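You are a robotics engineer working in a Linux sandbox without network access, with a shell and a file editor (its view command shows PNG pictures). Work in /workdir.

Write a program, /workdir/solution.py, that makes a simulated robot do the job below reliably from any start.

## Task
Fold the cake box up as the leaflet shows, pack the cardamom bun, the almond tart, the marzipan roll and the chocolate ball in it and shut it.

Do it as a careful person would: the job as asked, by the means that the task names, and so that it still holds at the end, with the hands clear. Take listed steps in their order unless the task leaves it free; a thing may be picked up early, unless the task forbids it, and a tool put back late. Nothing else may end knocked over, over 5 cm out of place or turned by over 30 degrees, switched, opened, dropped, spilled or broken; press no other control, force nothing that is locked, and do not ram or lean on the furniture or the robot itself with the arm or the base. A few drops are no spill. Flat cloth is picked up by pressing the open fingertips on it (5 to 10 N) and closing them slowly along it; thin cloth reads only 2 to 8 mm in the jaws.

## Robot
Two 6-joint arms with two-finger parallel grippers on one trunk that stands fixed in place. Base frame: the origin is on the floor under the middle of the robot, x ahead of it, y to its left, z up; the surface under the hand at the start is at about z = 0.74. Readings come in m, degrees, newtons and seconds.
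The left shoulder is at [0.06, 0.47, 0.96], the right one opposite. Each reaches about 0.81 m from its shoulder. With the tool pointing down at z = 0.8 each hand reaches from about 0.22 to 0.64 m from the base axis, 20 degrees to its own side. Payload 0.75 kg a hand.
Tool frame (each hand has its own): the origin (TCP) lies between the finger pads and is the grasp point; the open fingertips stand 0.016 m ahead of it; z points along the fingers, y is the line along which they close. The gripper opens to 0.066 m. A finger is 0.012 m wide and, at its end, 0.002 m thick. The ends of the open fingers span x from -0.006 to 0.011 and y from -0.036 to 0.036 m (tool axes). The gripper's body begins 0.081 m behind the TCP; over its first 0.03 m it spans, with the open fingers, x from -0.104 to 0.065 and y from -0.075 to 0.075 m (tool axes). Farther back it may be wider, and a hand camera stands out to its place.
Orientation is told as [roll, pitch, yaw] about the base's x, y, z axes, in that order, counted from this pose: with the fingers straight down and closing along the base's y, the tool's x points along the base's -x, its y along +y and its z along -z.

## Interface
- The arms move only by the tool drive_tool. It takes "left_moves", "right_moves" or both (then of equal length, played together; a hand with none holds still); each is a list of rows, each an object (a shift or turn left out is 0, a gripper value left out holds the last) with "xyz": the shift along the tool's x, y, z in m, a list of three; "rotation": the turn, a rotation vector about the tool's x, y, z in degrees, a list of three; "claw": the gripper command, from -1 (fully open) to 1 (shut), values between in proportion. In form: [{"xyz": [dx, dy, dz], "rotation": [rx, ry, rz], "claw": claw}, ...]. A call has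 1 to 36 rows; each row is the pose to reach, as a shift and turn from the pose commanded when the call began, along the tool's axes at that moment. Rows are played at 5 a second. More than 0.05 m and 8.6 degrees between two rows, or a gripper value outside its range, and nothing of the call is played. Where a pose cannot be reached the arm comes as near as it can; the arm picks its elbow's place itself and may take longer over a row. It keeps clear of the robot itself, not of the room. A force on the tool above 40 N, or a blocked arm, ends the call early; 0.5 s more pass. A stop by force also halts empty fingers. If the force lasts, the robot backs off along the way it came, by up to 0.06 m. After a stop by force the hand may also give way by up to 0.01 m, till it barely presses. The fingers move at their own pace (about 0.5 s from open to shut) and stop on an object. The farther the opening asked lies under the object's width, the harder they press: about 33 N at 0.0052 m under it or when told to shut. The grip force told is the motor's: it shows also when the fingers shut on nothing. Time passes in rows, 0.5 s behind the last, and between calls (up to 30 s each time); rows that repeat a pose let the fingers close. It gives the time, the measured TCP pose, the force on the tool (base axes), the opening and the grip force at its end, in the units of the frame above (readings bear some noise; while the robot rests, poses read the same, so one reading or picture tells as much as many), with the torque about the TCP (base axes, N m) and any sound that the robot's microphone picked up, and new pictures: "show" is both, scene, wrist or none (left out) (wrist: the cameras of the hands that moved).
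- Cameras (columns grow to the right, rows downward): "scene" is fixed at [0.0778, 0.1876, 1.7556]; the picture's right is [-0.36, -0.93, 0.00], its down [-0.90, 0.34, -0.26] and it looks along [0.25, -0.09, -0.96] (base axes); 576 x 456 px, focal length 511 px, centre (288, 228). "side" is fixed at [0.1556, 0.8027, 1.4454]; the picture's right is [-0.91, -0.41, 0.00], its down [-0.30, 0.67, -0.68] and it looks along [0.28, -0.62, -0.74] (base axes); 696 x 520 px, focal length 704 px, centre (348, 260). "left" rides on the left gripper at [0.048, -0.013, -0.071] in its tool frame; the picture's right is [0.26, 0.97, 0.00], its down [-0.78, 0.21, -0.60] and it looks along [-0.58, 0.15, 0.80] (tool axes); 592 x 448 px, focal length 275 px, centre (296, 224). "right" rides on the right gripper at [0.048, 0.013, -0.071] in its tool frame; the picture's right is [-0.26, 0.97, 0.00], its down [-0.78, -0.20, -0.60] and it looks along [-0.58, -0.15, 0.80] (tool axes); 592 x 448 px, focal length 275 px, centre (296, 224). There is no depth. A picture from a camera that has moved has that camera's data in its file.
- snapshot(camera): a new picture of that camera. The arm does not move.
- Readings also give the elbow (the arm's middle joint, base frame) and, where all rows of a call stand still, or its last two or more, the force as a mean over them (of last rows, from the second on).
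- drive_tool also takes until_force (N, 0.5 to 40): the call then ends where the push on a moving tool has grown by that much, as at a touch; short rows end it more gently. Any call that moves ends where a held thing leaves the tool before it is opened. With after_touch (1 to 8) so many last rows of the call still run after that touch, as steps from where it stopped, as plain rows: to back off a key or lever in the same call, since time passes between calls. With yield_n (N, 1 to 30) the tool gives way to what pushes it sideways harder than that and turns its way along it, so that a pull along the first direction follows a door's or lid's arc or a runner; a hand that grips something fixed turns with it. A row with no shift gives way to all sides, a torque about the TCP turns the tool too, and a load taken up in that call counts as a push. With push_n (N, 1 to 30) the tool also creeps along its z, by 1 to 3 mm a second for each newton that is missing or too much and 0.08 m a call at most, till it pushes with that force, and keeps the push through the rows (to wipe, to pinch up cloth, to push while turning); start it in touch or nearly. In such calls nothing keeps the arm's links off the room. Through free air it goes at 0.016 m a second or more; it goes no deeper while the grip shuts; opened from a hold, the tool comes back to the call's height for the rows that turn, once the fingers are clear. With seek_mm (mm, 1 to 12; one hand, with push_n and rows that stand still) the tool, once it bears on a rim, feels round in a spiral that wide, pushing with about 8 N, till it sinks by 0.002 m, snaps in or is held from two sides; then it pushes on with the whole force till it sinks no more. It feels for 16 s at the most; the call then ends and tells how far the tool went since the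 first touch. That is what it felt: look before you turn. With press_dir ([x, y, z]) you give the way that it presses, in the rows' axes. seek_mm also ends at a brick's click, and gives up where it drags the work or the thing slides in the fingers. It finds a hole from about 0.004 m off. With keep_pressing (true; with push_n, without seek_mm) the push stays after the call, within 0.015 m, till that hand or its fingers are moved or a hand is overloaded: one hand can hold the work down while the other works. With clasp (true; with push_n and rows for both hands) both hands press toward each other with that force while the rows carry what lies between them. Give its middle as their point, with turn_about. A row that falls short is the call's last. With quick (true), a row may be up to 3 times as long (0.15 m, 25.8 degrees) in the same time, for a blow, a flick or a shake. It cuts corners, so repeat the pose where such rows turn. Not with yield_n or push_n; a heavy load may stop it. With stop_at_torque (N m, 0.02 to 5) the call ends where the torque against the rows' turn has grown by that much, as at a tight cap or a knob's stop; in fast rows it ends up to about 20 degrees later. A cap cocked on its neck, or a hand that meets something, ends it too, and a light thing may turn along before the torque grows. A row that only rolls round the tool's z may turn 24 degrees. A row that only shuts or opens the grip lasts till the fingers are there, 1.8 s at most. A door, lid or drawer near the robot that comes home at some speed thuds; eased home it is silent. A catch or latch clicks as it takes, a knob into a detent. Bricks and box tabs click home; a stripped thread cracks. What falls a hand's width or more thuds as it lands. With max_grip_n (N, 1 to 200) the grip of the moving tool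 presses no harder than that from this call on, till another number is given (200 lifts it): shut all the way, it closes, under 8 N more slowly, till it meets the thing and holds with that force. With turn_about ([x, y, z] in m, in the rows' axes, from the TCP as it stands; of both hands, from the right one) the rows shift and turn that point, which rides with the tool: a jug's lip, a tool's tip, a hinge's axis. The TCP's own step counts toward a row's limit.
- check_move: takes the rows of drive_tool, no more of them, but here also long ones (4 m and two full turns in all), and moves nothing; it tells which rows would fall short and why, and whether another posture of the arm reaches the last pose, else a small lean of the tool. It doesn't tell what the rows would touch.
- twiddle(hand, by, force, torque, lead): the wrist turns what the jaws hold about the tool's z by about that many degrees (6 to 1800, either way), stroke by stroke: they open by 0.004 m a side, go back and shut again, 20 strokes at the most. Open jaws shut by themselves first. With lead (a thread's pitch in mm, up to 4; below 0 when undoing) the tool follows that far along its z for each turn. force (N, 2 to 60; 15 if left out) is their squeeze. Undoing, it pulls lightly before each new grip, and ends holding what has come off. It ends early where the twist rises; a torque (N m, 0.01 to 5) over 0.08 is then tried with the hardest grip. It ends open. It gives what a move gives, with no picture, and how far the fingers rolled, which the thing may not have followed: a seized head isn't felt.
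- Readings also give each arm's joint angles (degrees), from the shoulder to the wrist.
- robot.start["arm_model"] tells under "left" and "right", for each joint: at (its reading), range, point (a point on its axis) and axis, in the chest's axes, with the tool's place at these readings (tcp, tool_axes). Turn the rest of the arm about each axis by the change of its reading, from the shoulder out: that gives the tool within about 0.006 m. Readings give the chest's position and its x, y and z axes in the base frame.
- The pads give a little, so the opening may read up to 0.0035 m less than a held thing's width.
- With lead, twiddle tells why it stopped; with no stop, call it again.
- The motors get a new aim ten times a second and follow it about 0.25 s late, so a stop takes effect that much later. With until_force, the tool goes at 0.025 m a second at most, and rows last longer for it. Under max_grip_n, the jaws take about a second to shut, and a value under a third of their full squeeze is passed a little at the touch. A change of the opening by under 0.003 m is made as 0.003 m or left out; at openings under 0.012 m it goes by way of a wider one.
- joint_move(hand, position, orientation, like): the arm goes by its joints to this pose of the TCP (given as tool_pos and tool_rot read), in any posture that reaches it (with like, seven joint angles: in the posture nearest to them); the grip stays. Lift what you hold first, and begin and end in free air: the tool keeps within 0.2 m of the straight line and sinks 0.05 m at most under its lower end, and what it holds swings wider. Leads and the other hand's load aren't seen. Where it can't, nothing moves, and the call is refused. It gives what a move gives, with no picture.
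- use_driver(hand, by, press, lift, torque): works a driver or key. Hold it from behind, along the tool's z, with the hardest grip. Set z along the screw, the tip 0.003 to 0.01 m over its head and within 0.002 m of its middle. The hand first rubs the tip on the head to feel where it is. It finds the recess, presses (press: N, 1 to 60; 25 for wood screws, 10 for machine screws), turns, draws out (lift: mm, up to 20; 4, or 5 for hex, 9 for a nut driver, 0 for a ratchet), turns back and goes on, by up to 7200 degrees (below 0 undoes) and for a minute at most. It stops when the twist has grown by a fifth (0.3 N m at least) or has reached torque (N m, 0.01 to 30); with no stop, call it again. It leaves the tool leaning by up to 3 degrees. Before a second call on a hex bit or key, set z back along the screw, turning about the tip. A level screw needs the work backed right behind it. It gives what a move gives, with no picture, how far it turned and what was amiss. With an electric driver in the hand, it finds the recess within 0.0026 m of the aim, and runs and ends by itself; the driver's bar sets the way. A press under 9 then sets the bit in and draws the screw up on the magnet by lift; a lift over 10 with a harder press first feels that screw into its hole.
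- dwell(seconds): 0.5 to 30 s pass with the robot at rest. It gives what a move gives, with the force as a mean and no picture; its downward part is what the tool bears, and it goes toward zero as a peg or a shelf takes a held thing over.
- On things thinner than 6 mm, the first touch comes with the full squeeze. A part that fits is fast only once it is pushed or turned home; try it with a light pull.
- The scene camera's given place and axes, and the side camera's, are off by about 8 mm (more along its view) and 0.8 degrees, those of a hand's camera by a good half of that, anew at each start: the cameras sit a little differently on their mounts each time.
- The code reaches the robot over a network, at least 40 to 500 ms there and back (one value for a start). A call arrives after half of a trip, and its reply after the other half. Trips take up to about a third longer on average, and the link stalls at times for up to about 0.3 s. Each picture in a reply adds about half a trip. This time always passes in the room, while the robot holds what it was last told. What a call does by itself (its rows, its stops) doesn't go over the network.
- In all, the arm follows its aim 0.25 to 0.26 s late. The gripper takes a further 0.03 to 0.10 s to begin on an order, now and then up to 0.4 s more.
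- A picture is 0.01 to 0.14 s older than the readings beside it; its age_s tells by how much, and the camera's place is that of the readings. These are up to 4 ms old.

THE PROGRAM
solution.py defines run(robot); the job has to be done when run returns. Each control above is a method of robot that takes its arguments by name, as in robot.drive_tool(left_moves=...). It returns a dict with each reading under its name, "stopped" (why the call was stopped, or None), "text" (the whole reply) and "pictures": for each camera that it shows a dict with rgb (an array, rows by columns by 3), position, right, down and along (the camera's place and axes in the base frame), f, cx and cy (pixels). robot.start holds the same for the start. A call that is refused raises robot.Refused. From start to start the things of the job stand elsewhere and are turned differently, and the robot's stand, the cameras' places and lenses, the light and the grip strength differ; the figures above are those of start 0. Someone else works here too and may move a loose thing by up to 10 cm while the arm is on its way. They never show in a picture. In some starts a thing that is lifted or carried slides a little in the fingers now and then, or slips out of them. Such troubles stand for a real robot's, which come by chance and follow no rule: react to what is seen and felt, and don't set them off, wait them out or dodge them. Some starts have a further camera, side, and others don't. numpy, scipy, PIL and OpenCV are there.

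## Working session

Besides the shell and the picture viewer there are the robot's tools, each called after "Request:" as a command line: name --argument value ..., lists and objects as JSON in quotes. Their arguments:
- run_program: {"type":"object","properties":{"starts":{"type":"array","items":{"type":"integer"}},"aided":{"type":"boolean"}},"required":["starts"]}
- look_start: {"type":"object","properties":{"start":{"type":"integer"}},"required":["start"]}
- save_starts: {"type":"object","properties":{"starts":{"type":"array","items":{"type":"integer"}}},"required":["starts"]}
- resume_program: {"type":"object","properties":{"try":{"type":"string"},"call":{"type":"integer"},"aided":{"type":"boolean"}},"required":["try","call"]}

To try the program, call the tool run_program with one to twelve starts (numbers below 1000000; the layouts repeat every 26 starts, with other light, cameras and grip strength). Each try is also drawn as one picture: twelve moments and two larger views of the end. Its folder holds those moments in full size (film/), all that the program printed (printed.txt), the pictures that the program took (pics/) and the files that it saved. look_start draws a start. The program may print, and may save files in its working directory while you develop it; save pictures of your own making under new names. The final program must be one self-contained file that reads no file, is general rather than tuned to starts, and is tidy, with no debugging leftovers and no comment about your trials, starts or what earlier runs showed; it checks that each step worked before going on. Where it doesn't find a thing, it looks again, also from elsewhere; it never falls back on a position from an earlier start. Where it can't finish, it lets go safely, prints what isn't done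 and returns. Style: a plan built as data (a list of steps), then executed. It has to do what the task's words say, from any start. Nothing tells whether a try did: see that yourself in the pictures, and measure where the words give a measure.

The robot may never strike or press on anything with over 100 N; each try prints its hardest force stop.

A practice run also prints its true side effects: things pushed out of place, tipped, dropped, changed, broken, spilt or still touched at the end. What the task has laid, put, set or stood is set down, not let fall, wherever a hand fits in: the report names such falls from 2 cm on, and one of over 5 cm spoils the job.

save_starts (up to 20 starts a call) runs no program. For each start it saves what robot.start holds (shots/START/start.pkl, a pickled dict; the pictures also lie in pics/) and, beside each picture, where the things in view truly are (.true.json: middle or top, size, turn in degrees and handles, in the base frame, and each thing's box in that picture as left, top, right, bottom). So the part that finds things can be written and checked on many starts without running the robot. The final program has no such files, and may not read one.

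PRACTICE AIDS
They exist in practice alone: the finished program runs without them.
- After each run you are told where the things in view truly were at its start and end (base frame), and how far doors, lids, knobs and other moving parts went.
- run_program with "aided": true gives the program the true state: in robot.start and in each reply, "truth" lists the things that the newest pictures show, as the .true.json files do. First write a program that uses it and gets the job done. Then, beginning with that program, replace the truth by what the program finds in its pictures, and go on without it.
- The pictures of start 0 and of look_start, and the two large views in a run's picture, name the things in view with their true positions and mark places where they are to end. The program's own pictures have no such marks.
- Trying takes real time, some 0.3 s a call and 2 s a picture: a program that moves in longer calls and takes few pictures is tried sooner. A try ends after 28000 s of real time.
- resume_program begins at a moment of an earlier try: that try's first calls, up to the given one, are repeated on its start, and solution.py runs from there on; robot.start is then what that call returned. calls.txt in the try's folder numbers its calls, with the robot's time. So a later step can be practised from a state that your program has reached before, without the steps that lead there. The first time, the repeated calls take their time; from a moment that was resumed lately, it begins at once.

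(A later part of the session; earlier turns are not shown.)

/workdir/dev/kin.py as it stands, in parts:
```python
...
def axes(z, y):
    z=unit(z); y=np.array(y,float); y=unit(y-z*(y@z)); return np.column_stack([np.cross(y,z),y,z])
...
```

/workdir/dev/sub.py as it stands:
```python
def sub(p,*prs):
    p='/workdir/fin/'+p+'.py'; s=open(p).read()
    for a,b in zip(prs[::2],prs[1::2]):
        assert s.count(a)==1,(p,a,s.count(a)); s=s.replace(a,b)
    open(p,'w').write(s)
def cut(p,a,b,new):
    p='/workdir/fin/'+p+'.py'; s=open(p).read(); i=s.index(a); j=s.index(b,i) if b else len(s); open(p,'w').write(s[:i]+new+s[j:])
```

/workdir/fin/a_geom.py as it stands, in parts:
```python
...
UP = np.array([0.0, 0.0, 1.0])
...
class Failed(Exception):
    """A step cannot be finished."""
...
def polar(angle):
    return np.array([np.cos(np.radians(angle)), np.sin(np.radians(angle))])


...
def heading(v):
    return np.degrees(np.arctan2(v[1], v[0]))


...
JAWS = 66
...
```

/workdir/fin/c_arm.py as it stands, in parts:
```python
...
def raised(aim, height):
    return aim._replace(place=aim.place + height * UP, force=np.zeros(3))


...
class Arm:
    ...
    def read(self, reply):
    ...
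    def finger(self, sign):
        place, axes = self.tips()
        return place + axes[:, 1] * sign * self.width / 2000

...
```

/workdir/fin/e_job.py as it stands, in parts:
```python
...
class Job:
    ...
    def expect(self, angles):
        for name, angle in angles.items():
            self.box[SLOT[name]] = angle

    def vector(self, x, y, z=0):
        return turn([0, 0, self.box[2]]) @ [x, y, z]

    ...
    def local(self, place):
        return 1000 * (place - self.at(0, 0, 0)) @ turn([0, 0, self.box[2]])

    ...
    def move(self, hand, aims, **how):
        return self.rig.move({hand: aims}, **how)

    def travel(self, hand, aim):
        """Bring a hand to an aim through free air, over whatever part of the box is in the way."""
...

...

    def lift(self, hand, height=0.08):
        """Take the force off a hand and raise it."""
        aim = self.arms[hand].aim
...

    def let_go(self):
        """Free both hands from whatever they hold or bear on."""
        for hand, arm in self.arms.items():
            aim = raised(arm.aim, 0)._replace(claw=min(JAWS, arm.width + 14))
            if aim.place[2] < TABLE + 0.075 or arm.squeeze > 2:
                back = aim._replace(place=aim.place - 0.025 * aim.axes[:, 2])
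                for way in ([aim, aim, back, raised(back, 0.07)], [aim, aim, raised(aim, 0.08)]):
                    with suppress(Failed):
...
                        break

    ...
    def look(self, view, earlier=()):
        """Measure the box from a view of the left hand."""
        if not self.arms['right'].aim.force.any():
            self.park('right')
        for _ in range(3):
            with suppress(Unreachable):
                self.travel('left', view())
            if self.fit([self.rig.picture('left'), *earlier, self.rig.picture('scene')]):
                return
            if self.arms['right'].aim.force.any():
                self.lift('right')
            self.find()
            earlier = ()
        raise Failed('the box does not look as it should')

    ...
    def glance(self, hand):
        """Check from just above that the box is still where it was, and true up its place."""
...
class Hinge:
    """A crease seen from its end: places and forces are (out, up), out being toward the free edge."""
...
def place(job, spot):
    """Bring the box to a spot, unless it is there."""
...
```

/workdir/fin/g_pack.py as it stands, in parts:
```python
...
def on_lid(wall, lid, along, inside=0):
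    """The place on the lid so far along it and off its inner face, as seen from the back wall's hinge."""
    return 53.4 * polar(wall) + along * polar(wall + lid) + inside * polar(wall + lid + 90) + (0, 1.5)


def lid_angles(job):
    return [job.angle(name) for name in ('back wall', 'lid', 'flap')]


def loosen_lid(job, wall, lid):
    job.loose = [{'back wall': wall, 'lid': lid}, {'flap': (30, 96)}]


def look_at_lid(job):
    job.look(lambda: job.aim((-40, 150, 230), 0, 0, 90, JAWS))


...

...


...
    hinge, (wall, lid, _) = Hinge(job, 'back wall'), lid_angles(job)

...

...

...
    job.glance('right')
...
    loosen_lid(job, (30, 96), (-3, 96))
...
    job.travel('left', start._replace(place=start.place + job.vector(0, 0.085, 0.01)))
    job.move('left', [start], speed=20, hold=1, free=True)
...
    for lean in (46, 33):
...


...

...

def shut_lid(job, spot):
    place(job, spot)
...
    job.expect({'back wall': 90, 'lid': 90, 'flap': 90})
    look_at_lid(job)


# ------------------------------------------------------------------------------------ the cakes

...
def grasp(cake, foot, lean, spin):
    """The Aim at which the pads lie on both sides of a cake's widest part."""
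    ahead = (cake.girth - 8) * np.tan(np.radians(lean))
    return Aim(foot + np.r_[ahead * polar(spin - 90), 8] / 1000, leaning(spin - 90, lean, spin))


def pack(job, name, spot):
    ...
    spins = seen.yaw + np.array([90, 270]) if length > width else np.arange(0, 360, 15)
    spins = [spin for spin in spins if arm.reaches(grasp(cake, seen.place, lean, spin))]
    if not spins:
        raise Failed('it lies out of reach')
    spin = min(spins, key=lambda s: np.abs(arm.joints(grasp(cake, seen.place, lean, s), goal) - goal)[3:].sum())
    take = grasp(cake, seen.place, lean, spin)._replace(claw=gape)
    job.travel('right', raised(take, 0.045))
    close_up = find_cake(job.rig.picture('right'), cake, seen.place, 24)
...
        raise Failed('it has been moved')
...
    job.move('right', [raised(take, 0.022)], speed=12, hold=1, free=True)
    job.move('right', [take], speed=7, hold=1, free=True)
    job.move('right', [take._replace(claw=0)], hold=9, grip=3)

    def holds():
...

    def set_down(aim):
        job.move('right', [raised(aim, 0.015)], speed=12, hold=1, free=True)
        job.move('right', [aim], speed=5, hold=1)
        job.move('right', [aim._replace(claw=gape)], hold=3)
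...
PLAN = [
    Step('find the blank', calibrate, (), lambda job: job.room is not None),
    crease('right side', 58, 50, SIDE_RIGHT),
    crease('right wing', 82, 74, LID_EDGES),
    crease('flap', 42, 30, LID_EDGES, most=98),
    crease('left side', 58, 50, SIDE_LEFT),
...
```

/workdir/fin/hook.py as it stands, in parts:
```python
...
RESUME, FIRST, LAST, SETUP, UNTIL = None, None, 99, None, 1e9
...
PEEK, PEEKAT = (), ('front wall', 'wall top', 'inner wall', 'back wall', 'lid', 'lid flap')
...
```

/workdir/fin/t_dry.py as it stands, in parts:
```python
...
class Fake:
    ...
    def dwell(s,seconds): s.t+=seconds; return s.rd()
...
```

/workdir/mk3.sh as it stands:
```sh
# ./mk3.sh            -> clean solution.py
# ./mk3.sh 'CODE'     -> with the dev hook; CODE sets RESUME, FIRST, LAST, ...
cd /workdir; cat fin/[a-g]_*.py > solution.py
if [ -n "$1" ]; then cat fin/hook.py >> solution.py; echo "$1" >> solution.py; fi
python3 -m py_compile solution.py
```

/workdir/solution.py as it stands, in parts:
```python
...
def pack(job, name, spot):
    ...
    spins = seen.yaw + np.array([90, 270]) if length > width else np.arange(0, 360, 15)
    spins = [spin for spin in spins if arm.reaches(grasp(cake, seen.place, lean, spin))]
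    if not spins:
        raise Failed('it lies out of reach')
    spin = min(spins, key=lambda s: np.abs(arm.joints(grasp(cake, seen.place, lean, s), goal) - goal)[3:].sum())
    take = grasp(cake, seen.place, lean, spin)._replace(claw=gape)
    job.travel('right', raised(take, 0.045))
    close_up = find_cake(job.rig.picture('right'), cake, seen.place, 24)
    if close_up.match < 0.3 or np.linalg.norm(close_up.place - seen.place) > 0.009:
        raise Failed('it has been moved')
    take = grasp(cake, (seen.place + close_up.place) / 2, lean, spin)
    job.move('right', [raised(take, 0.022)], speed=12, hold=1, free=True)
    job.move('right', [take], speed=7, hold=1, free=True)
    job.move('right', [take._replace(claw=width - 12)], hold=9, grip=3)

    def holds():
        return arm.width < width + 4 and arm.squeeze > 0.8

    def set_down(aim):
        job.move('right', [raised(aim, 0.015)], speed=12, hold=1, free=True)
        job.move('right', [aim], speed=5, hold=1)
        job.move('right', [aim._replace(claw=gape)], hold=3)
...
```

```bash
cd /workdir && cat dev/sub.py && cat > /tmp/ed1.py <<'E'
exec(open('/workdir/dev/sub.py').read())
cut('g_pack','def shut_lid(job, spot):','# ------------------------------------------------------------------------------------ the cakes','''def on_wall(job, lean, push, down=2):
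    """The open left hand astride the lid's hinge: one finger behind the back wall, the other over the lid."""
    return Hinge(job, 'back wall').aim((2.2, 45.5), -lean, JAWS, (-push, -down), JAWS / 2)


def tip_lid_over(job):
    """The left hand stands the back wall up and tips the lid forward, while the right keeps the box in place."""
    hinge, (wall, lid, _) = Hinge(job, 'back wall'), lid_angles(job)

    def stop(y=-82, z=40, push=0):
        return job.aim((0, y, z), 90, 45, 180, JAWS)._replace(force=job.vector(0, push))

    def under_lid(wall, bend, along, force=0, gap=0):
        bend = min(lid, 12) + bend
        push = force * polar(wall + bend + 90) + (0, -1.5 * (force > 1))
        return hinge.aim(on_lid(wall, bend, along, -3.5 - gap), -68, JAWS, push, -JAWS / 2)

    job.travel('right', stop(-112, 90))
    job.glance('right')
    job.move('right', [stop(-92)], hold=1, free=True)
    job.move('right', [stop()], speed=5, hold=1)
    loosen_lid(job, (30, 96), (-3, 96))
    start = under_lid(wall, 0, 75, gap=10)
    job.travel('left', start._replace(place=start.place + job.vector(0, 0.085, 0.01)))
    job.move('left', [start], speed=20, hold=1, free=True)
    job.move('left', [under_lid(wall + 3, 0, 75, 1), under_lid(68, 4, 70, 1.5)], speed=10, hold=2)
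    job.rig.move({'left': [under_lid(80, 7, 64, 2), under_lid(90, 10, 58, 2.5)], 'right': [stop(push=1)]}, 10, hold=2)
    job.rig.move({'left': [on_wall(job, 64, 4.5, 1.5)], 'right': [stop(push=3.5)]}, 6, hold=2)
    for lean in (46, 33):
        job.move('left', [on_wall(job, lean, 4.5)], swing=2.5, hold=2)
    job.rig.move({'left': [on_wall(job, 33, 0.5)], 'right': [stop()]}, hold=2)
    job.move('right', [stop(-115, 45), stop(-150, 110)], speed=15)


def tuck_flap(job):
    """The right hand's upper finger folds the flap in until its lower one meets the front wall, and draws
    the lid down by it. The left hand bears against that, and then keeps the lid down."""
    hinge, left = Hinge(job, 'back wall'), job.arms['left']

    def fingers(place, push=0, down=0, apart=(16, 35)):
        width = np.hypot(*apart)
        return hinge.aim(place, heading(apart), width, (push, -down), width / 2)

    def both(lean, push, aims, **how):
        hold = on_wall(job, lean, push)
        job.rig.move({'left': [hold._replace(place=hold.place - shift)], 'right': aims}, hold=2, **how)

    job.move('right', [fingers((-205, 150))], swing=7.5, hold=1, free=True)
    inner, outer = (job.local(left.finger(sign * hinge.outer)) for sign in (-1, 1))
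    shift = job.vector(0, outer[1] - 78.8) / 1000
    job.box[:2] += 1000 * shift[:2]
    job.expect({'back wall': 90, 'lid': 90 - heading((outer[1] - inner[1] - 2.5, inner[2] - 54))})
    wall, lid, flap = lid_angles(job)
    hanging = wall + lid + flap
    touch = on_lid(wall, lid, 143) + 31 * polar(hanging) + 2 * polar(hanging - 90)
    job.move('right', [fingers(touch + 16 * polar(hanging - 90))], speed=15, hold=1, free=True)
    job.move('right', [fingers(touch), fingers((-148, 83), 1.5, 0.5)], speed=6, hold=2)
    both(33, 5, [fingers((-139.6, 82), 4.5, 0.5)], speed=3)
    both(22, 4.5, [fingers((-139.6, z), 4.5, 2, (16, rise)) for z, rise in ((75, 32), (68, 29), (61, 26))],
         speed=4, swing=2.5)
    both(9, 3, [job.arms['right'].aim], swing=3)
    both(9, 0.5, [fingers((-142, 64), apart=(16, 26)), fingers((-170, 75), apart=(16, 26))], speed=6)


def press_lid(job):
    """Press the lid's front edge home, take the left hand away and let the creases settle."""
    def over(z, down=0):
        return job.aim((0, -52, z), 90, 45, 90, 0)._replace(force=-down * UP)

    job.move('right', [job.aim((0, -90, 115), 90, 45, 90, 0), over(115), over(85)], speed=15, hold=1, free=True)
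    job.move('right', [over(55, 8)], speed=6, hold=5)
    job.move('left', [away._replace(place=away.place + job.vector(0, y, z))
                      for away in [raised(job.arms['left'].aim, 0)] for y, z in ((0.015, 0.004), (0.08, 0.12))],
             speed=20, hold=1)
    job.rig.dwell(15)
    job.move('right', [over(58), over(100), job.aim((0, -120, 170), 90, 45, 90)], speed=8, hold=1)
    job.rig.dwell(5)


def shut_lid(job, spot):
    place(job, spot)
    tip_lid_over(job)
    tuck_flap(job)
    press_lid(job)
    job.expect({'back wall': 90, 'lid': 90, 'flap': 90})
    look_at_lid(job)


''')
sub('g_pack','''    if close_up.match < 0.3 or np.linalg.norm(close_up.place - seen.place) > 0.009:
        raise Failed('it has been moved')
    take = grasp(cake, (seen.place + close_up.place) / 2, lean, spin)
''','''    along, across, _ = (close_up.place - seen.place) @ take.axes
    if close_up.match < 0.3 or abs(across) > 0.006 or abs(along) > 0.012:
        raise Failed('it has been moved')
    take = take._replace(place=take.place + 0.5 * across * take.axes[:, 1], claw=None)
''','claw=width - 12)], hold=9, grip=3)','claw=0)], hold=9, grip=3)',
'return arm.width < width + 4 and arm.squeeze > 0.8','return 0.6 * width < arm.width < width + 4 and arm.squeeze > 0.8')
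sub('f_fold','''    aim = raised(arm.aim, 0)
    job.move('right', [aim._replace(claw=w) for w in (14, 22, 22, 22, 40)] + [raised(aim, 0.1)], hold=1, grip=200)
''','''    aim = raised(arm.aim, 0)
    job.ease('right', [aim, aim], hold=1)
    job.ease('right', [aim._replace(claw=w) for w in (14, 22, 22, 22, 40)] + [raised(aim, 0.1)], hold=1, grip=200)
''')
sub('e_job','''    def lift(self, hand, height=0.08):
        """Take the force off a hand and raise it."""
        aim = self.arms[hand].aim
        self.move(hand, [raised(aim, 0), raised(aim, height)], hold=1)
''','''    def ease(self, hand, aims, **how):
        """A move that takes load off a hand: it is begun anew if the load that is still on stops it."""
        if not any(self.move(hand, aims, **how) for _ in range(3)):
            raise Failed(f'the {hand} hand is caught')

    def lift(self, hand, height=0.08):
        """Take the force off a hand and raise it."""
        aim = self.arms[hand].aim
        self.ease(hand, [raised(aim, 0), raised(aim, height)], hold=1)
''','''                    with suppress(Unreachable):
                        self.move(hand, way, speed=15, hold=1, grip=200)
''','''                    with suppress(Failed):
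                        self.ease(hand, way, speed=15, hold=1, grip=200)
''')
E
python3 /tmp/ed1.py && cat fin/t_dry.py && grep -n "def across" fin/*.py
```

```text
def sub(p,*prs):
    p='/workdir/fin/'+p+'.py'; s=open(p).read()
    for a,b in zip(prs[::2],prs[1::2]):
        assert s.count(a)==1,(p,a,s.count(a)); s=s.replace(a,b)
    open(p,'w').write(s)
def cut(p,a,b,new):
    p='/workdir/fin/'+p+'.py'; s=open(p).read(); i=s.index(a); j=s.index(b,i) if b else len(s); open(p,'w').write(s[:i]+new+s[j:])
"dry run of the final program on a perfect arm with faked sight: python3 fin/t_dry.py x y yaw"
import os,sys,tempfile,numpy as np
src=''.join(open(f'/workdir/fin/{n}.py').read() for n in ('a_geom','b_box','c_arm','d_find','e_job','f_fold','g_pack','hook'))
os.chdir(tempfile.mkdtemp()); G={'__name__':'solution'}; exec(compile(src,'solution.py','exec'),G); g=type('g',(),G)
X=[float(v) for v in sys.argv[1:4]] or [380,140,0]
class Fake:
    def __init__(s):
        s.t=0; s.w={'left':.066,'right':.066}; s.q={}; s.cmd={}; s.seen=set()
        for h,p in (('left',[.3185,.1558,1.03]),('right',[.389,-.15,.98])):
            s.q[h]=G['inverse'](h,np.array(p),G['DOWNWARD'],np.array([0,0,1.4,0,1.5,0])); s.cmd[h]=G['forward'](h,s.q[h])
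        s.start=s.rd(); s.start['pictures']={c:{'rgb':np.zeros((4,4,3),'u1')} for c in ('scene','left','right')}
    def rd(s):
        r={'time_s':round(s.t,1),'text':'','stopped':None}
        for h in s.q:
            q=s.q[h]
            if G['JOB']: q=G['JOB'].arms[h].drive.q if s.use is None or h not in s.use else s.use[h]
            p,R=G['forward'](h,q); q=np.degrees(q*G['JOINT_SIGN'][h])
            r.update({h+'_tool_pos':p,h+'_tool_rot':G['Rotation'].from_matrix(R@G['DOWNWARD'].T).as_euler('xyz',degrees=True),h+'_joint angles':[q[0],q[1],0,*q[2:]],
                      h+'_ft_force':[0,0,-G['JOB'].arms[h].drive.aim.force[2] if G['JOB'] else 0],h+'_ft_torque':[0,0,0],h+'_width':s.w[h],h+'_finger_force':3*bool(s.w[h]>0 and s.held)})
        return r
    use=None; held=0
    def drive_tool(s,**k):
        rows=sys._getframe(2).f_locals['rows']; src=sys._getframe(2).f_locals['source']; s.use={h:d.q for h,d in rows[src[-1]].items()}
        for row in rows[:src[-1]+1]:
            for h,d in row.items():
                q=np.degrees(d.q); p=d.aim.place
                m=[n for n,c in (('q2',q[1]>67),('q5',abs(q[4])<10),('q4',abs(q[3])>165),('q6',abs(q[5])>168),('q3',q[2]<22),('plate',p[0]<(.275 if d.aim.force[2]<-5 else .245) and p[2]<.9)) if c]
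                key=(h,tuple(m),G['P'].step)
                if m and key not in s.seen: s.seen.add(key); G['log']('--- NEAR',m,h,np.round(p,3),np.round(q))
        for h in ('left','right'):
            assert len(k.get(h+'_moves',[]))<=36
            last=np.zeros(3),np.eye(3)
            for row in k.get(h+'_moves',[]):
                now=np.array(row['xyz']),G['turn'](row['rotation']); assert G['steps_between'](last,now,.05,8.6)==1; last=now
                if 'claw' in row: s.w[h]=max((1-row['claw'])*.033,s.held if h=='right' else .001)
        s.t+=.2*len(k.get('left_moves') or k.get('right_moves'))+.9; r=s.rd(); s.use=None; return r
    def check_move(s,**k): s.t+=.2; return {'text':''}
    def dwell(s,seconds): s.t+=seconds; return s.rd()
F=Fake(); G['Rig'].picture=lambda s,c:type('P',(),dict(camera=c))
def fit_box(p,state,free=(),shift=0,spin=0): return G['Fit'](state.copy(),None,.9,None)
G['_fit_box']=fit_box
def cal(job):
    job.box[:3]=X; job.park('left','right'); state=job.box.copy()
    for hand,views in G['CALIBRATION_VIEWS'].items():
        job.box[:3]=np.clip(state[:3],(330,100,-10),(400,200 if hand=='left' else 150,10))
        for v in views:
            with G['suppress'](G['Unreachable']): job.travel(hand,job.aim(*v,66))
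        job.park(hand)
    job.box=state; job.room=np.full(G['GRID'].shape[:2],100,'f4')
G['PLAN'][0]=G['PLAN'][0]._replace(act=cal); S=G['SLOT']
def after(n,f):
    o=G[n]
    def w(job,*a,**k): o(job,*a,**k); f(job,*a,**k)
    G[n]=w
    for i,s in enumerate(G['PLAN']):
        if s.act is o: G['PLAN'][i]=s._replace(act=w)
def setv(job,**k):
    for n,v in k.items(): job.box[S[n.replace('_',' ')]]=v
after('pinch_up',lambda j,h,*a:setv(j,**{h.name:12}))
after('lever_up',lambda j,h,*a:setv(j,**{h.name:j.angle(h.name)+24}))
after('fold_over',lambda j,h,*a:setv(j,**{h.name:88}))
after('swing_ear',lambda j,s,e:setv(j,**{f'{s} {e} ear':80,f'{s} side':76}))
after('wedge_front',lambda j,*a:setv(j,front_wall=42,inner_wall=16))
after('flatten_ears',lambda j,*a:setv(j,left_back_ear=88,right_back_ear=88))
after('press_ridge',lambda j:setattr(j.rig,'clicks',2))
after('carry',lambda j,goal,side='right':setv(j,**{side+' side':min(88 if j.angle(side+" side")>73 else 66,j.angle(side+" side")+14)}))
TR=np.array([float(v) for v in sys.argv[4:6]] or [.40,-.22])
def find_cake(p,cake,near,reach):
    F.held=2*G['half_sizes'](cake)[1]/1000
    return G['Sighting'](.8,near if reach<50 else np.r_[TR,.744],float(sys.argv[6]) if len(sys.argv)>6 else 30.)
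G['_find_cake']=find_cake
G['run'](F)
print(''.join(l for l in open('log.txt') if l.startswith(('--- FAILED','--- NEAR','=== CRASH','Trace','  File','    ')) or 'Error' in l or l.startswith('=== STEP') and '-v' in os.environ.get('V','')),end='')
print('dry',round(F.t),'s',G['P'].n,'calls',os.getcwd())
fin/b_box.py:54:def across(image, pixels, normals, steps):
```

```bash
cd /workdir && python3 - <<'E'
exec(open('/workdir/dev/sub.py').read())
sub('g_pack','along, across, _ =','along, aside, _ =','abs(across) > 0.006','abs(aside) > 0.006','0.5 * across * take','0.5 * aside * take')
E
python3 fin/t_dry.py 380 160 2 | tail -12
cat > dev/x3.py <<'E'
def fix(job):
    PLAN[21]=PLAN[21]._replace(tries=2)
RESUME='079_start48/2097';FIRST=21;SETUP=fix;PEEK=('tip_lid_over','tuck_flap','press_lid');PEEKAT=('back wall','lid','lid flap')
E
./mk3.sh "$(cat dev/x3.py)"
```

```text
The box is folded, packed and shut.
--- NEAR ['q2'] right [0.361 0.141 0.752] [65. 67. 37. -5. 50. 11.]
--- NEAR ['q2'] right [0.291 0.155 0.766] [ 63.  67.  35.  24.  59. -56.]
dry 1612 s 1301 calls /tmp/tmpiw_px54j
```

Request:
resume_program --try "079_start48" --call 2097 --aided true

```text
start 48: the program ran to its end; ended at 2177 s after 205 calls; force stops 43, the hardest at 61 N; side effects: cake bun broken; picture: runs/080_start48/film.png
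truly, at the start (base frame, m): cake box middle [0.378, 0.155, 0.741], turned 2.0 degrees; cardamom bun middle [0.369, -0.141, 0.757], turned -163.0 degrees; cake box inside top [0.378, 0.156, 0.743], turned 2.0 degrees; almond tart middle [0.316, -0.253, 0.757], turned -79.0 degrees; marzipan roll middle [0.399, -0.229, 0.756], turned -68.0 degrees; chocolate ball middle [0.288, -0.162, 0.759], turned -163.0 degrees; cake box front wall middle [0.381, 0.052, 0.741], turned to -0.0 degrees (shut 90.0, open 0.0); cake box left side middle [0.26, 0.151, 0.741], turned to -0.0 degrees (shut 90.0, open 0.0); cake box wall top middle [0.382, 0.022, 0.741], turned to -0.0 degrees (shut 90.0, open 0.0); cake box left front ear middle [0.263, 0.049, 0.741], turned to -0.0 degrees (shut 90.0, open 0.0); cake box inner wall middle [0.383, -0.008, 0.741], turned to -0.0 degrees (shut 90.0, open 0.0); cake tray middle [0.344, -0.198, 0.745], turned -163.0 degrees; cake box back wall middle [0.375, 0.258, 0.741], turned to -0.0 degrees (shut 90.0, open 0.0); cake box right side middle [0.496, 0.159, 0.741], turned to -0.0 degrees (shut 90.0, open 0.0); cake box right front ear middle [0.499, 0.056, 0.741], turned to -0.0 degrees (shut 90.0, open 0.0); cake box left back ear middle [0.257, 0.253, 0.741], turned to 0.0 degrees (shut 90.0, open 0.0)
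truly, at the end (base frame, m): cake box middle [0.348, 0.118, 0.741], turned -4.0 degrees; cardamom bun middle [0.367, -0.14, 0.757], turned -159.0 degrees; cake box inside top [0.349, 0.12, 0.743], turned -4.0 degrees; almond tart middle [0.321, 0.104, 0.756], turned -98.0 degrees; marzipan roll middle [0.396, 0.091, 0.755], turned -118.0 degrees; chocolate ball middle [0.297, 0.159, 0.758], turned 161.0 degrees; cake tray middle [0.344, -0.198, 0.745], turned -163.0 degrees; cake box left back ear middle [0.291, 0.195, 0.768], turned to 89.5 degrees (shut 90.0, open 0.0); cake box back wall middle [0.353, 0.196, 0.768], turned to 86.8 degrees (shut 90.0, open 0.0); cake box right back ear middle [0.415, 0.187, 0.768], turned to 89.5 degrees (shut 90.0, open 0.0); cake box lid middle [0.349, 0.127, 0.807], turned to 82.9 degrees (shut 90.0, open 0.0); cake box left lid wing middle [0.261, 0.126, 0.788], turned to 88.2 degrees (shut 90.0, open 0.0); cake box left side middle [0.257, 0.124, 0.768], turned to 90.1 degrees (shut 90.0, open 0.0); cake box right lid wing middle [0.436, 0.115, 0.788], turned to 88.1 degrees (shut 90.0, open 0.0); cake box right side middle [0.44, 0.112, 0.768], turned to 90.0 degrees (shut 90.0, open 0.0); cake box lid flap middle [0.343, 0.04, 0.835], turned to -30.2 degrees (shut 90.0, open 0.0)
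truly, parts that move: cake box front wall turns from 90 (shut) to 0 (open) degrees: -0 at the start, -0.5 to 90.6 on the way, 89.5 at the end; cake box left side turns from 90 (shut) to 0 (open) degrees: -0 at the start, -0 to 148.9 on the way, 90.1 at the end; cake box wall top turns from 90 (shut) to 0 (open) degrees: -0 at the start, -0 to 98.3 on the way, 90.3 at the end; cake box left front ear turns from 90 (shut) to 0 (open) degrees: -0 at the start, -37.4 to 128.5 on the way, 89.6 at the end; cake box inner wall turns from 90 (shut) to 0 (open) degrees: -0 at the start, -0 to 110.1 on the way, 88.9 at the end; cake box back wall turns from 90 (shut) to 0 (open) degrees: -0 at the start, -1.4 to 91.2 on the way, 86.8 at the end; cake box right side turns from 90 (shut) to 0 (open) degrees: -0 at the start, -0 to 148.5 on the way, 90 at the end; cake box right front ear turns from 90 (shut) to 0 (open) degrees: -0 at the start, -35.2 to 141.1 on the way, 89.6 at the end
Could not shut the lid: it did not stay.
Not done: shut the lid
```

```bash
cd /workdir && sed -E 's/ +/ /g; s/ tilt/ t/; s/back wall=/W/; s/lid flap=/F/; s/lid=/L/' runs/080_start48/log.txt | awk '/=== STEP 21/{f=1} f' | awk '/PEEK/{printf "   =>%s\n",$0; next} {printf "%s\n",$0}' | cut -c1-170 | head -110
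```

```text
=== STEP 21 shut the lid 2097 t1980
 2099 travel<tip_lid_over r 1984.3 [1.8 -109.6 93.2] e 1.8 2.4 3.2 / 0.5 -0.1 0.3 ff 0 0 0 F 8 11 -7 b -2 w 65.9 0.1
   => PEEK W39.5 L3.1 F56.3 t 0 338 109 -6
 FIT 2102 ['r'] 5 match 0.53 2.9 -3.9 -1.3 cpu 0.0
 FIT 2103 ['s'] 10 match 0.78 2.4 -2.0 -0.8 cpu 0.0
GLANCE r 2103 t1984 338 109 -6 d -2.0 3.8 1.3 fw90 iw179 bw40 l3 f56 rs90 rfe90 rbe95(+3) rw88(-3) ls90 lfe90 lbe95 lw89 
 2105 tip_lid_over<shut_lid r 1986.7 [1.4 -87.9 41.6] e 1.4 4.1 1.6 / 0.5 -0.3 -0.2 ff 0 0 0 F -5 -10 5 b -0 w 65.9 0.1
   => PEEK W39.5 L3.1 F56.3 t 0 338 109 -6
 2109 tip_lid_over<shut_lid r 1988.3 [0.1 -80.5 41.5] e 0.1 1.5 1.5 / 0.1 -0.1 -0.0 ff 0 0 0 F -5 -10 6 b 0 w 65.9 0.1
   => PEEK W39.5 L3.1 F56.3 t 0 339 115 -5
 2113 travel<tip_lid_over l 1993.2 [-3.0 259.7 82.8] e -3.9 -7.0 -5.6 / -1.5 2.3 -2.0 ff 0 0 0 F -7 -3 7 b -3 w 65.9 0.0
   => PEEK W39.5 L2.9 F56.3 t 0 340 116 -5
 2117 tip_lid_over<shut_lid l 1995.6 [-5.9 173.7 71.2] e -6.7 -7.9 -7.2 / -1.2 2.1 -1.5 ff 0 0 0 F 6 3 -3 b -9 w 65.9 0.1
   => PEEK W39.2 L2.9 F56.3 t 0 340 116 -5
 2121 tip_lid_over<shut_lid l 1999.0 [-6.9 110.4 115.8] e -7.6 -5.8 -2.7 / -0.7 1.6 -0.9 ff -0 -1 -1 F 8 1 -11 b -3 w 65.9 0.0
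   => PEEK W73.1 L5.5 F56.3 t 0 340 116 -5
 2125 tip_lid_over<shut_lid l 2001.6 [-7.3 58.0 110.6] e -7.6 -7.4 -1.4 / -0.8 1.2 -1.4 ff -0 -2 -2 F -7 6 8 b 1 w 65.9 0.0
 2125 tip_lid_over<shut_lid r 2001.6 [-0.4 -77.7 41.5] e -0.4 4.3 1.5 / 0.2 -0.3 0.0 ff -0 1 0 F -0 -3 4 b 1 w 65.9 0.1
   => PEEK W90.6 L20.5 F56.3 t 0 340 117 -5
 2129 tip_lid_over<shut_lid l 2003.6 [-3.8 76.2 45.8] e -3.2 -1.9 0.5 / -1.2 1.3 0.0 ff -0 -4 -2 F -2 22 -7 b -2 w 65.9 0.1
 2129 tip_lid_over<shut_lid r 2003.6 [0.2 -78.5 40.7] e 0.2 3.5 0.7 / 0.2 0.0 -0.4 ff 0 3 0 F 2 -15 3 b -3 w 65.9 0.0
   => PEEK W91.2 L27.3 F56.3 t 0 343 115 -5
 2133 tip_lid_over<shut_lid l 2006.7 [-3.6 74.5 45.8] e -2.9 -3.6 0.9 / -1.5 1.0 0.8 ff -0 -4 -2 F -1 19 -7 b -2 w 65.9 0.2
   => PEEK W91.2 L47.0 F56.3 t 0 344 114 -5
 2137 tip_lid_over<shut_lid l 2009.3 [-4.6 73.7 45.5] e -3.8 -4.6 0.7 / -1.7 0.9 1.0 ff -0 -4 -2 F 0 18 -7 b -3 w 65.9 0.7
   => PEEK W91.2 L60.8 F56.3 t 0 343 114 -5
 2141 tip_lid_over<shut_lid l 2010.9 [-4.6 74.6 45.8] e -4.6 -3.9 0.8 / -1.1 0.3 -0.1 ff -0 -1 -2 F 1 1 -7 b 0 w 65.9 0.1
 2141 tip_lid_over<shut_lid r 2010.9 [0.5 -80.2 38.4] e 0.5 1.8 -1.6 / -0.1 -0.1 -0.2 ff 0 0 0 F -5 -8 3 b -4 w 65.9 0.1
   => PEEK W91.1 L61.1 F56.3 t 0 343 114 -5
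 2145 tip_lid_over<shut_lid r 2013.6 [-1.4 -147.1 113.5] e -1.4 2.9 3.5 / 0.5 0.0 0.2 ff 0 0 0 F 6 11 -7 b -2 w 65.9 0.1
   => PEEK W90.8 L60.2 F56.3 t 0 343 112 -5
 2149 tuck_flap<shut_lid r 2017.4 [-1.4 -126.5 152.0] e -1.5 1.8 1.7 / 0.2 0.4 0.3 ff 0 0 0 F 5 4 0 b -5 w 39.0 0.0
   => PEEK W90.7 L59.0 F56.3 t 0 343 110 -5
 2153 tuck_flap<shut_lid r 2019.4 [0.4 -82.9 131.5] e 0.4 -0.4 2.0 / 0.2 -0.1 -0.1 ff 0 0 0 F -6 -10 5 b 1 w 39.0 0.1
   => PEEK W90.7 L58.2 F56.3 t 0 343 109 -5
 2157 tuck_flap<shut_lid r 2022.7 [-0.8 -68.1 86.8] e -0.8 3.4 3.5 / 0.5 0.0 0.0 ff 0 2 -0 F -4 -9 7 b 2 w 39.0 0.0
   => PEEK W89.5 L66.1 F82.6 t 0 343 111 -5
 2161 both<tuck_flap l 2024.8 [-5.6 68.7 51.3] e -5.5 -14.5 7.0 / -2.5 0.1 0.0 ff -0 -5 -2 F 10 6 -3 b 3 w 65.9 0.0
 2161 both<tuck_flap r 2024.8 [-1.0 -63.4 78.6] e -1.2 -0.8 -3.9 / -0.5 0.4 -0.2 ff 0 4 -0 F -6 -25 7 b -2 w 39.7 2.7
   => PEEK W91.2 L55.6 F61.2 t 0 340 104 -4
 2165 both<tuck_flap l 2027.4 [-5.9 69.0 54.8] e -5.3 -13.8 10.8 / -3.3 0.7 1.0 ff -0 -4 -2 F -9 21 17 b 17 w 65.0 0.1
 2165 both<tuck_flap r 2027.4 [-4.4 -65.2 50.5] e -4.4 -2.4 -10.2 / -1.0 0.3 0.6 ff 0 4 -2 F -3 -22 2 b -6 w 30.1 1.8
   => PEEK W91.2 L62.3 F74.6 t 0 340 103 -5
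STOP 2169 stopped in row 3 (left hand): the force on the tool passed its limit a
 2169 both<tuck_flap l 2029.0 [-3.6 39.1 72.4] e 0.0 0.0 0.0 / 0.0 0.0 0.0 ff 0 0 0 F 5 -3 2 b 11 w 65.9 0.0
 2169 both<tuck_flap r 2029.0 [-4.0 -73.2 38.0] e 0.0 0.0 0.0 / 0.0 0.0 0.0 ff 0 0 0 F -0 -1 0 b -1 w 30.1 2.4
   => PEEK W90.9 L62.3 F61.5 t 0 340 103 -5
 2173 both<tuck_flap l 2032.3 [2.6 73.7 52.8] e 2.9 -10.0 8.1 / -1.5 -0.9 0.7 ff -0 -0 -2 F -2 0 17 b 14 w 65.6 0.0
 2173 both<tuck_flap r 2032.3 [-2.0 -95.3 70.7] e -2.0 -1.6 -3.8 / -0.2 0.3 0.3 ff 0 0 0 F 5 10 -11 b -6 w 29.4 0.1
   => PEEK W86.8 L83.5 F-7.2 t 0 346 103 -6
 2177 press_lid<shut_lid r 2035.3 [1.6 -58.2 78.5] e 1.6 -6.2 -6.5 / -1.0 0.0 -0.0 ff 0 0 0 F -1 -11 8 b 11 w 0.0 23.5
   => PEEK W87.5 L93.5 F-83.8 t 9 347 105 -6
 2181 press_lid<shut_lid r 2038.3 [5.9 -60.8 55.0] e 5.9 -8.8 -0.0 / -0.9 -1.3 0.6 ff 0 0 -8 F -4 -22 23 b 12 w 0.0 23.8
   => PEEK W87.5 L94.1 F-92.2 t 0 350 111 -5
 2185 press_lid<shut_lid l 2041.2 [-3.9 166.1 161.3] e -3.8 2.1 -4.3 / 0.2 0.4 0.2 ff 0 0 0 F -1 -2 -9 b -6 w 65.9 0.0
   => PEEK W87.5 L93.9 F-83.4 t 0 348 115 -4
 2190 press_lid<shut_lid r 2062.0 [-2.4 -120.1 169.0] e -2.4 -0.1 -1.0 / 0.2 0.4 0.2 ff 0 0 0 F 7 12 -5 b -2 w 0.0 23.8
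   => PEEK W85.8 L75.0 F-43.4 t 0 347 119 -4
 2195 travel<park r 2071.8 [2.0 -457.7 241.4] e -0.5 0.7 1.4 / 1.1 -0.1 0.0 ff 0 0 0 F 9 6 2 b 5 w 65.9 0.0
 2197 travel<look l 2073.7 [-42.9 152.7 228.5] e -2.9 2.7 -1.5 / 0.2 0.3 0.6 ff 0 0 0 F 1 1 -7 b 2 w 65.9 0.1
 FIT 2199 ['l', 's'] 10 match 0.86 11.7 10.8 0.9 cpu 1.9
--- look_at_lid<shut_lid 2199 t2074 347 119 -4 d 0.4 -1.0 -0.0 fw90 iw179 bw86 l75 f-43(+115) rs90 rfe90 rbe90(+8) rw88(-3) ls90 lfe90 lbe90(+7) lw88 
 2201 travel<tip_lid_over r 2082.1 [-4.3 -111.1 86.3] e -4.3 0.9 -3.7 / -0.1 0.1 0.6 ff 0 0 0 F 2 0 3 b 2 w 65.9 0.0
   => PEEK W85.8 L75.0 F-43.4 t 0 347 119 -4
 FIT 2204 ['r'] 5 match 0.68 0.9 1.2 -0.1 cpu 0.0
GLANCE r 2204 t2082 347 119 -4 d 1.1 0.4 -0.1 fw90 iw179 bw86 l75 f-43(+115) rs90 rfe90 rbe90(+8) rw88(-3) ls90 lfe90 lbe90(+7) lw88 
 2206 tip_lid_over<shut_lid r 2084.1 [-1.4 -90.6 38.4] e -1.4 1.4 -1.6 / -0.2 0.0 0.3 ff 0 0 0 F -5 -11 6 b 0 w 65.9 0.1
   => PEEK W85.8 L75.0 F-43.4 t 0 347 119 -4
 2210 tip_lid_over<shut_lid r 2085.9 [-1.3 -81.5 38.7] e -1.3 0.5 -1.3 / -0.2 0.0 0.2 ff 0 0 0 F -5 -11 6 b -0 w 65.9 0.0
   => PEEK W85.8 L75.0 F-43.4 t 0 347 121 -4
 2214 travel<tip_lid_over l 2091.8 [-0.2 168.1 136.5] e -0.6 -1.0 -4.4 / -0.3 0.4 0.7 ff 0 0 0 F 3 0 4 b -5 w 65.9 0.0
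   => PEEK W85.8 L75.0 F-43.4 t 0 347 122 -4
 2218 tip_lid_over<shut_lid l 2094.0 [-0.1 84.3 129.8] e -0.1 0.2 -1.1 / -0.3 -0.2 0.2 ff 0 0 0 F -8 3 6 b -6 w 65.9 0.1
   => PEEK W85.7 L75.0 F-43.4 t 0 347 122 -4
 2222 tip_lid_over<shut_lid l 2096.8 [-5.1 103.6 117.8] e -5.1 -3.7 -2.4 / 0.1 0.2 -0.7 ff -0 -1 -1 F 3 -2 4 b -4 w 65.9 0.2
   => PEEK W85.7 L74.9 F-43.4 t 0 347 122 -4
 2226 tip_lid_over<shut_lid l 2099.5 [-4.8 54.6 104.6] e -4.7 -3.1 -5.2 / 0.8 0.2 -0.6 ff -0 -2 -2 F -7 5 5 b -2 w 65.9 0.0
 2226 tip_lid_over<shut_lid r 2099.5 [-2.6 -78.3 38.6] e -2.6 3.7 -1.4 / 0.0 0.0 0.1 ff -0 1 0 F -2 -7 4 b -0 w 65.9 0.1
   => PEEK W89.1 L62.3 F-43.4 t 0 347 124 -4
 2230 tip_lid_over<shut_lid l 2101.1 [-2.1 77.2 42.1] e -1.7 -1.6 -3.4 / 0.0 0.6 0.3 ff -0 -4 -2 F -0 15 -10 b -3 w 65.9 0.5
 2230 tip_lid_over<shut_lid r 2101.1 [-2.3 -78.6 36.4] e -2.3 3.4 -3.6 / 0.0 0.1 -0.1 ff 0 4 0 F -4 -14 5 b -2 w 65.9 0.0
   => PEEK W90.6 L61.9 F-43.4 t 1 350 123 -4
 2234 tip_lid_over<shut_lid l 2104.2 [-2.0 75.7 42.0] e -1.6 -2.9 -3.5 / -0.3 0.5 0.6 ff -0 -4 -2 F 0 14 -9 b -3 w 65.9 0.3
   => PEEK W90.8 L61.8 F-43.4 t 0 350 122 -4
 2238 tip_lid_over<shut_lid l 2106.9 [-3.1 75.5 42.4] e -2.6 -3.1 -2.9 / -0.4 0.2 1.0 ff -0 -4 -2 F 1 13 -8 b -3 w 65.9 0.1
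   => PEEK W90.9 L65.8 F-43.4 t 1 349 122 -4
 2242 tip_lid_over<shut_lid l 2108.5 [-0.7 77.1 44.2] e -0.9 -1.8 -1.6 / 0.5 -0.3 -0.1 ff -0 -0 -2 F 1 -0 -7 b 0 w 65.9 0.0
 2242 tip_lid_over<shut_lid r 2108.5 [-2.3 -80.6 34.2] e -2.3 1.4 -5.8 / -0.5 0.2 0.1 ff 0 0 0 F -4 -6 2 b -3 w 65.9 0.1
   => PEEK W89.1 L66.6 F-43.3 t 0 351 122 -4
 2246 tip_lid_over<shut_lid r 2111.2 [-1.7 -149.6 111.4] e -1.7 0.4 1.4 / 0.4 0.2 0.2 ff 0 0 0 F 8 9 -7 b -2 w 65.9 0.0
   => PEEK W87.6 L67.3 F-43.3 t 0 351 120 -4
 2250 tuck_flap<shut_lid r 2115.0 [-2.6 -127.5 145.9] e -2.8 0.9 -3.9 / -0.2 0.8 0.4 ff 0 0 0 F 5 7 -3 b -7 w 38.1 0.1
   => PEEK W86.4 L67.6 F-43.3 t 0 351 119 -4
 2254 tuck_flap<shut_lid r 2117.0 [-0.4 -84.3 111.6] e -0.3 1.0 0.6 / -0.1 -0.1 -0.0 ff 0 0 0 F -6 -9 6 b 2 w 38.1 0.0
   => PEEK W85.9 L67.7 F-43.3 t 0 351 118 -4
 2258 tuck_flap<shut_lid r 2119.7 [-4.4 -68.1 83.7] e -4.3 3.5 0.8 / 0.4 -0.0 0.4 ff 0 2 -0 F -6 -9 6 b 2 w 38.1 0.1
   => PEEK W85.3 L67.8 F-43.3 t 0 351 117 -4
 2262 both<tuck_flap l 2121.8 [-1.1 69.8 48.9] e -0.8 -10.9 3.7 / -0.7 -0.3 0.6 ff -0 -5 -2 F 3 9 -5 b 0 w 65.9 0.0
 2262 both<tuck_flap r 2121.8 [-3.0 -63.5 77.8] e -3.2 -0.7 -4.3 / -0.4 0.7 -0.1 ff 0 4 -0 F -7 -24 7 b -1 w 38.7 2.1
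   => PEEK W90.8 L62.5 F-43.3 t 0 349 115 -4
 2266 both<tuck_flap l 2124.5 [-3.6 72.5 48.0] e -2.9 -8.2 3.0 / -1.0 0.2 1.1 ff -0 -4 -2 F -7 16 7 b -1 w 65.9 0.3
 2266 both<tuck_flap r 2124.5 [-7.9 -60.8 55.5] e -7.9 1.7 -5.9 / -0.6 0.2 0.9 ff 0 4 -2 F -3 -16 6 b -0 w 31.7 3.0
   => PEEK W90.9 L71.1 F-43.3 t 0 347 117 -3
 2270 both<tuck_flap l 2126.9 [-2.2 73.7 47.9] e -1.6 -7.0 2.9 / -1.0 0.1 1.0 ff -0 -3 -2 F -11 16 10 b 1 w 65.6 0.1
 2270 both<tuck_flap r 2126.9 [-7.8 -61.6 53.8] e -7.7 1.2 -7.2 / -0.8 0.2 0.8 ff 0 4 -2 F -2 -14 4 b -3 w 30.7 0.1
   => PEEK W90.9 L84.3 F-51.8 t 0 348 117 -4
 2274 both<tuck_flap l 2129.7 [-1.8 76.6 43.7] e -1.5 -4.3 -1.8 / -0.1 0.0 0.5 ff -0 -0 -2 F -6 4 5 b -0 w 65.9 0.1
 2274 both<tuck_flap r 2129.7 [-1.9 -93.3 74.6] e -1.8 -0.0 -0.6 / 0.1 -0.1 0.3 ff 0 0 0 F 8 9 -8 b -3 w 31.0 0.0
   => PEEK W88.1 L91.5 F-43.5 t 0 348 117 -4
 2278 press_lid<shut_lid r 2132.8 [-0.3 -52.7 84.3] e -0.3 -0.7 -0.7 / 0.3 0.0 0.1 ff 0 0 0 F 3 2 5 b 5 w 0.0 26.0
```

View /workdir/runs/080_start48/film.png

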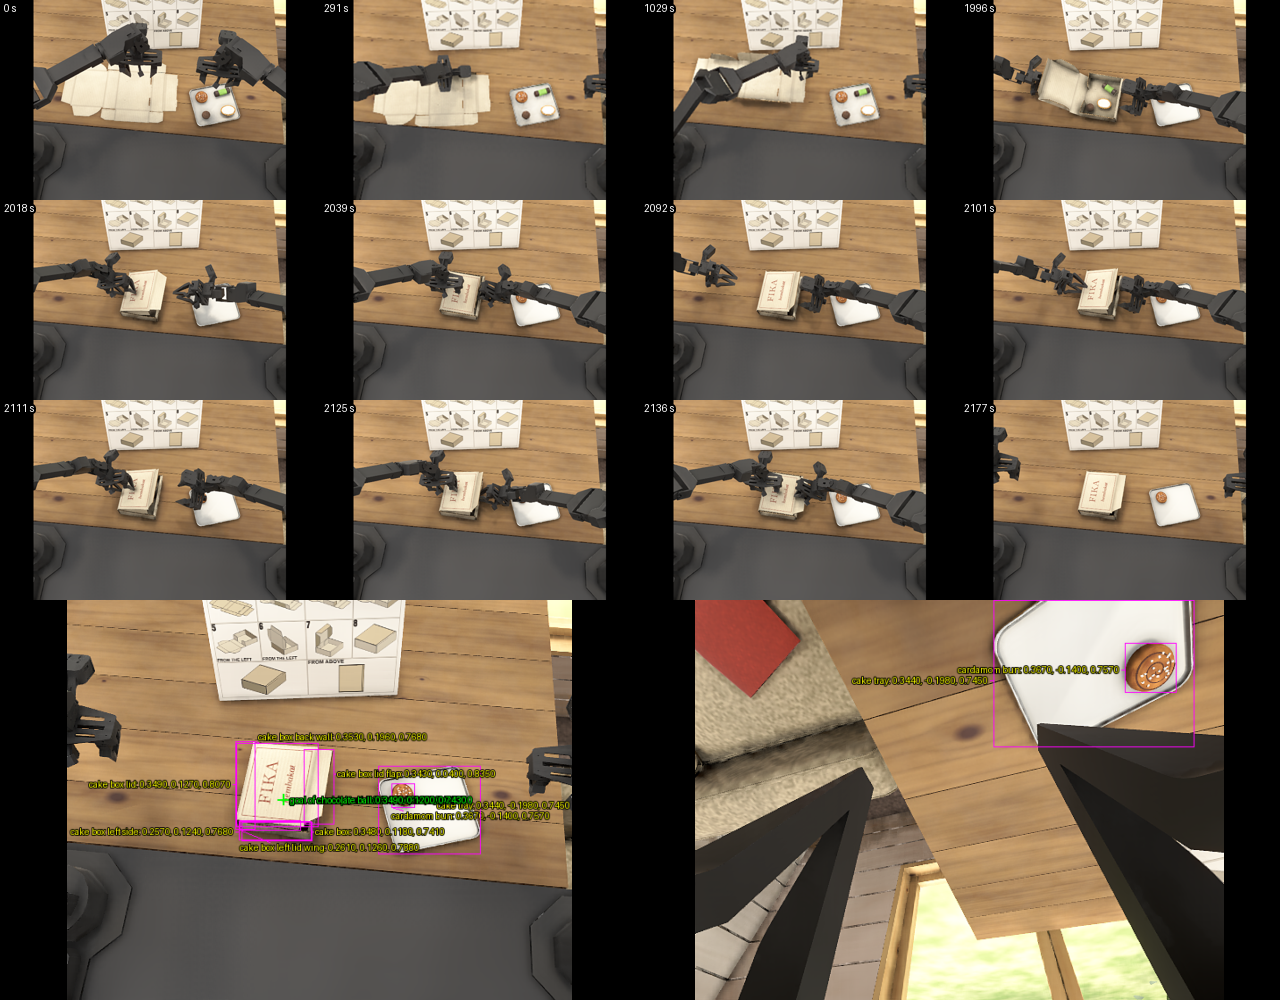

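```bash
cd /workdir && cat dev/pic.py && python3 dev/pic.py 080_start48 2154 2158 2162 2155 2159 2163; sed -n '2150,2170p' runs/080_start48/calls.txt | cut -c1-200
```

```text
"python3 dev/pic.py run call...: montage of those snapshots"
import sys,glob,os; sys.path.insert(0,'/workdir/dev'); from mont import mont
D=f'/workdir/runs/{sys.argv[1]}'; pics=sorted(glob.glob(D+'/pics/*.png'),key=lambda f:int(os.path.basename(f).split('_')[0]))
snaps=[int(l.split()[0]) for l in open(D+'/calls.txt') if l.split()[-1]=='snapshot']
mont([pics[min(range(len(snaps)),key=lambda i:abs(snaps[i]-int(n)))-len(snaps)] for n in sys.argv[2:]],'/workdir/v/a.png',W=int(os.environ.get('W',500)))
2150 2017.5 s snapshot
2151 2017.7 s snapshot
2152 2017.8 s check_move
2153 2019.4 s drive_tool
2154 2019.5 s snapshot
2155 2019.7 s snapshot
2156 2019.8 s check_move
2157 2022.7 s drive_tool
2158 2022.8 s snapshot
2159 2023.0 s snapshot
2160 2023.2 s check_move
2161 2024.8 s drive_tool
2162 2024.9 s snapshot
2163 2025.0 s snapshot
2164 2025.2 s check_move
2165 2027.4 s drive_tool
2166 2027.5 s snapshot
2167 2027.7 s snapshot
2168 2027.9 s check_move
2169 2029.0 s drive_tool
2170 2029.2 s snapshot
```

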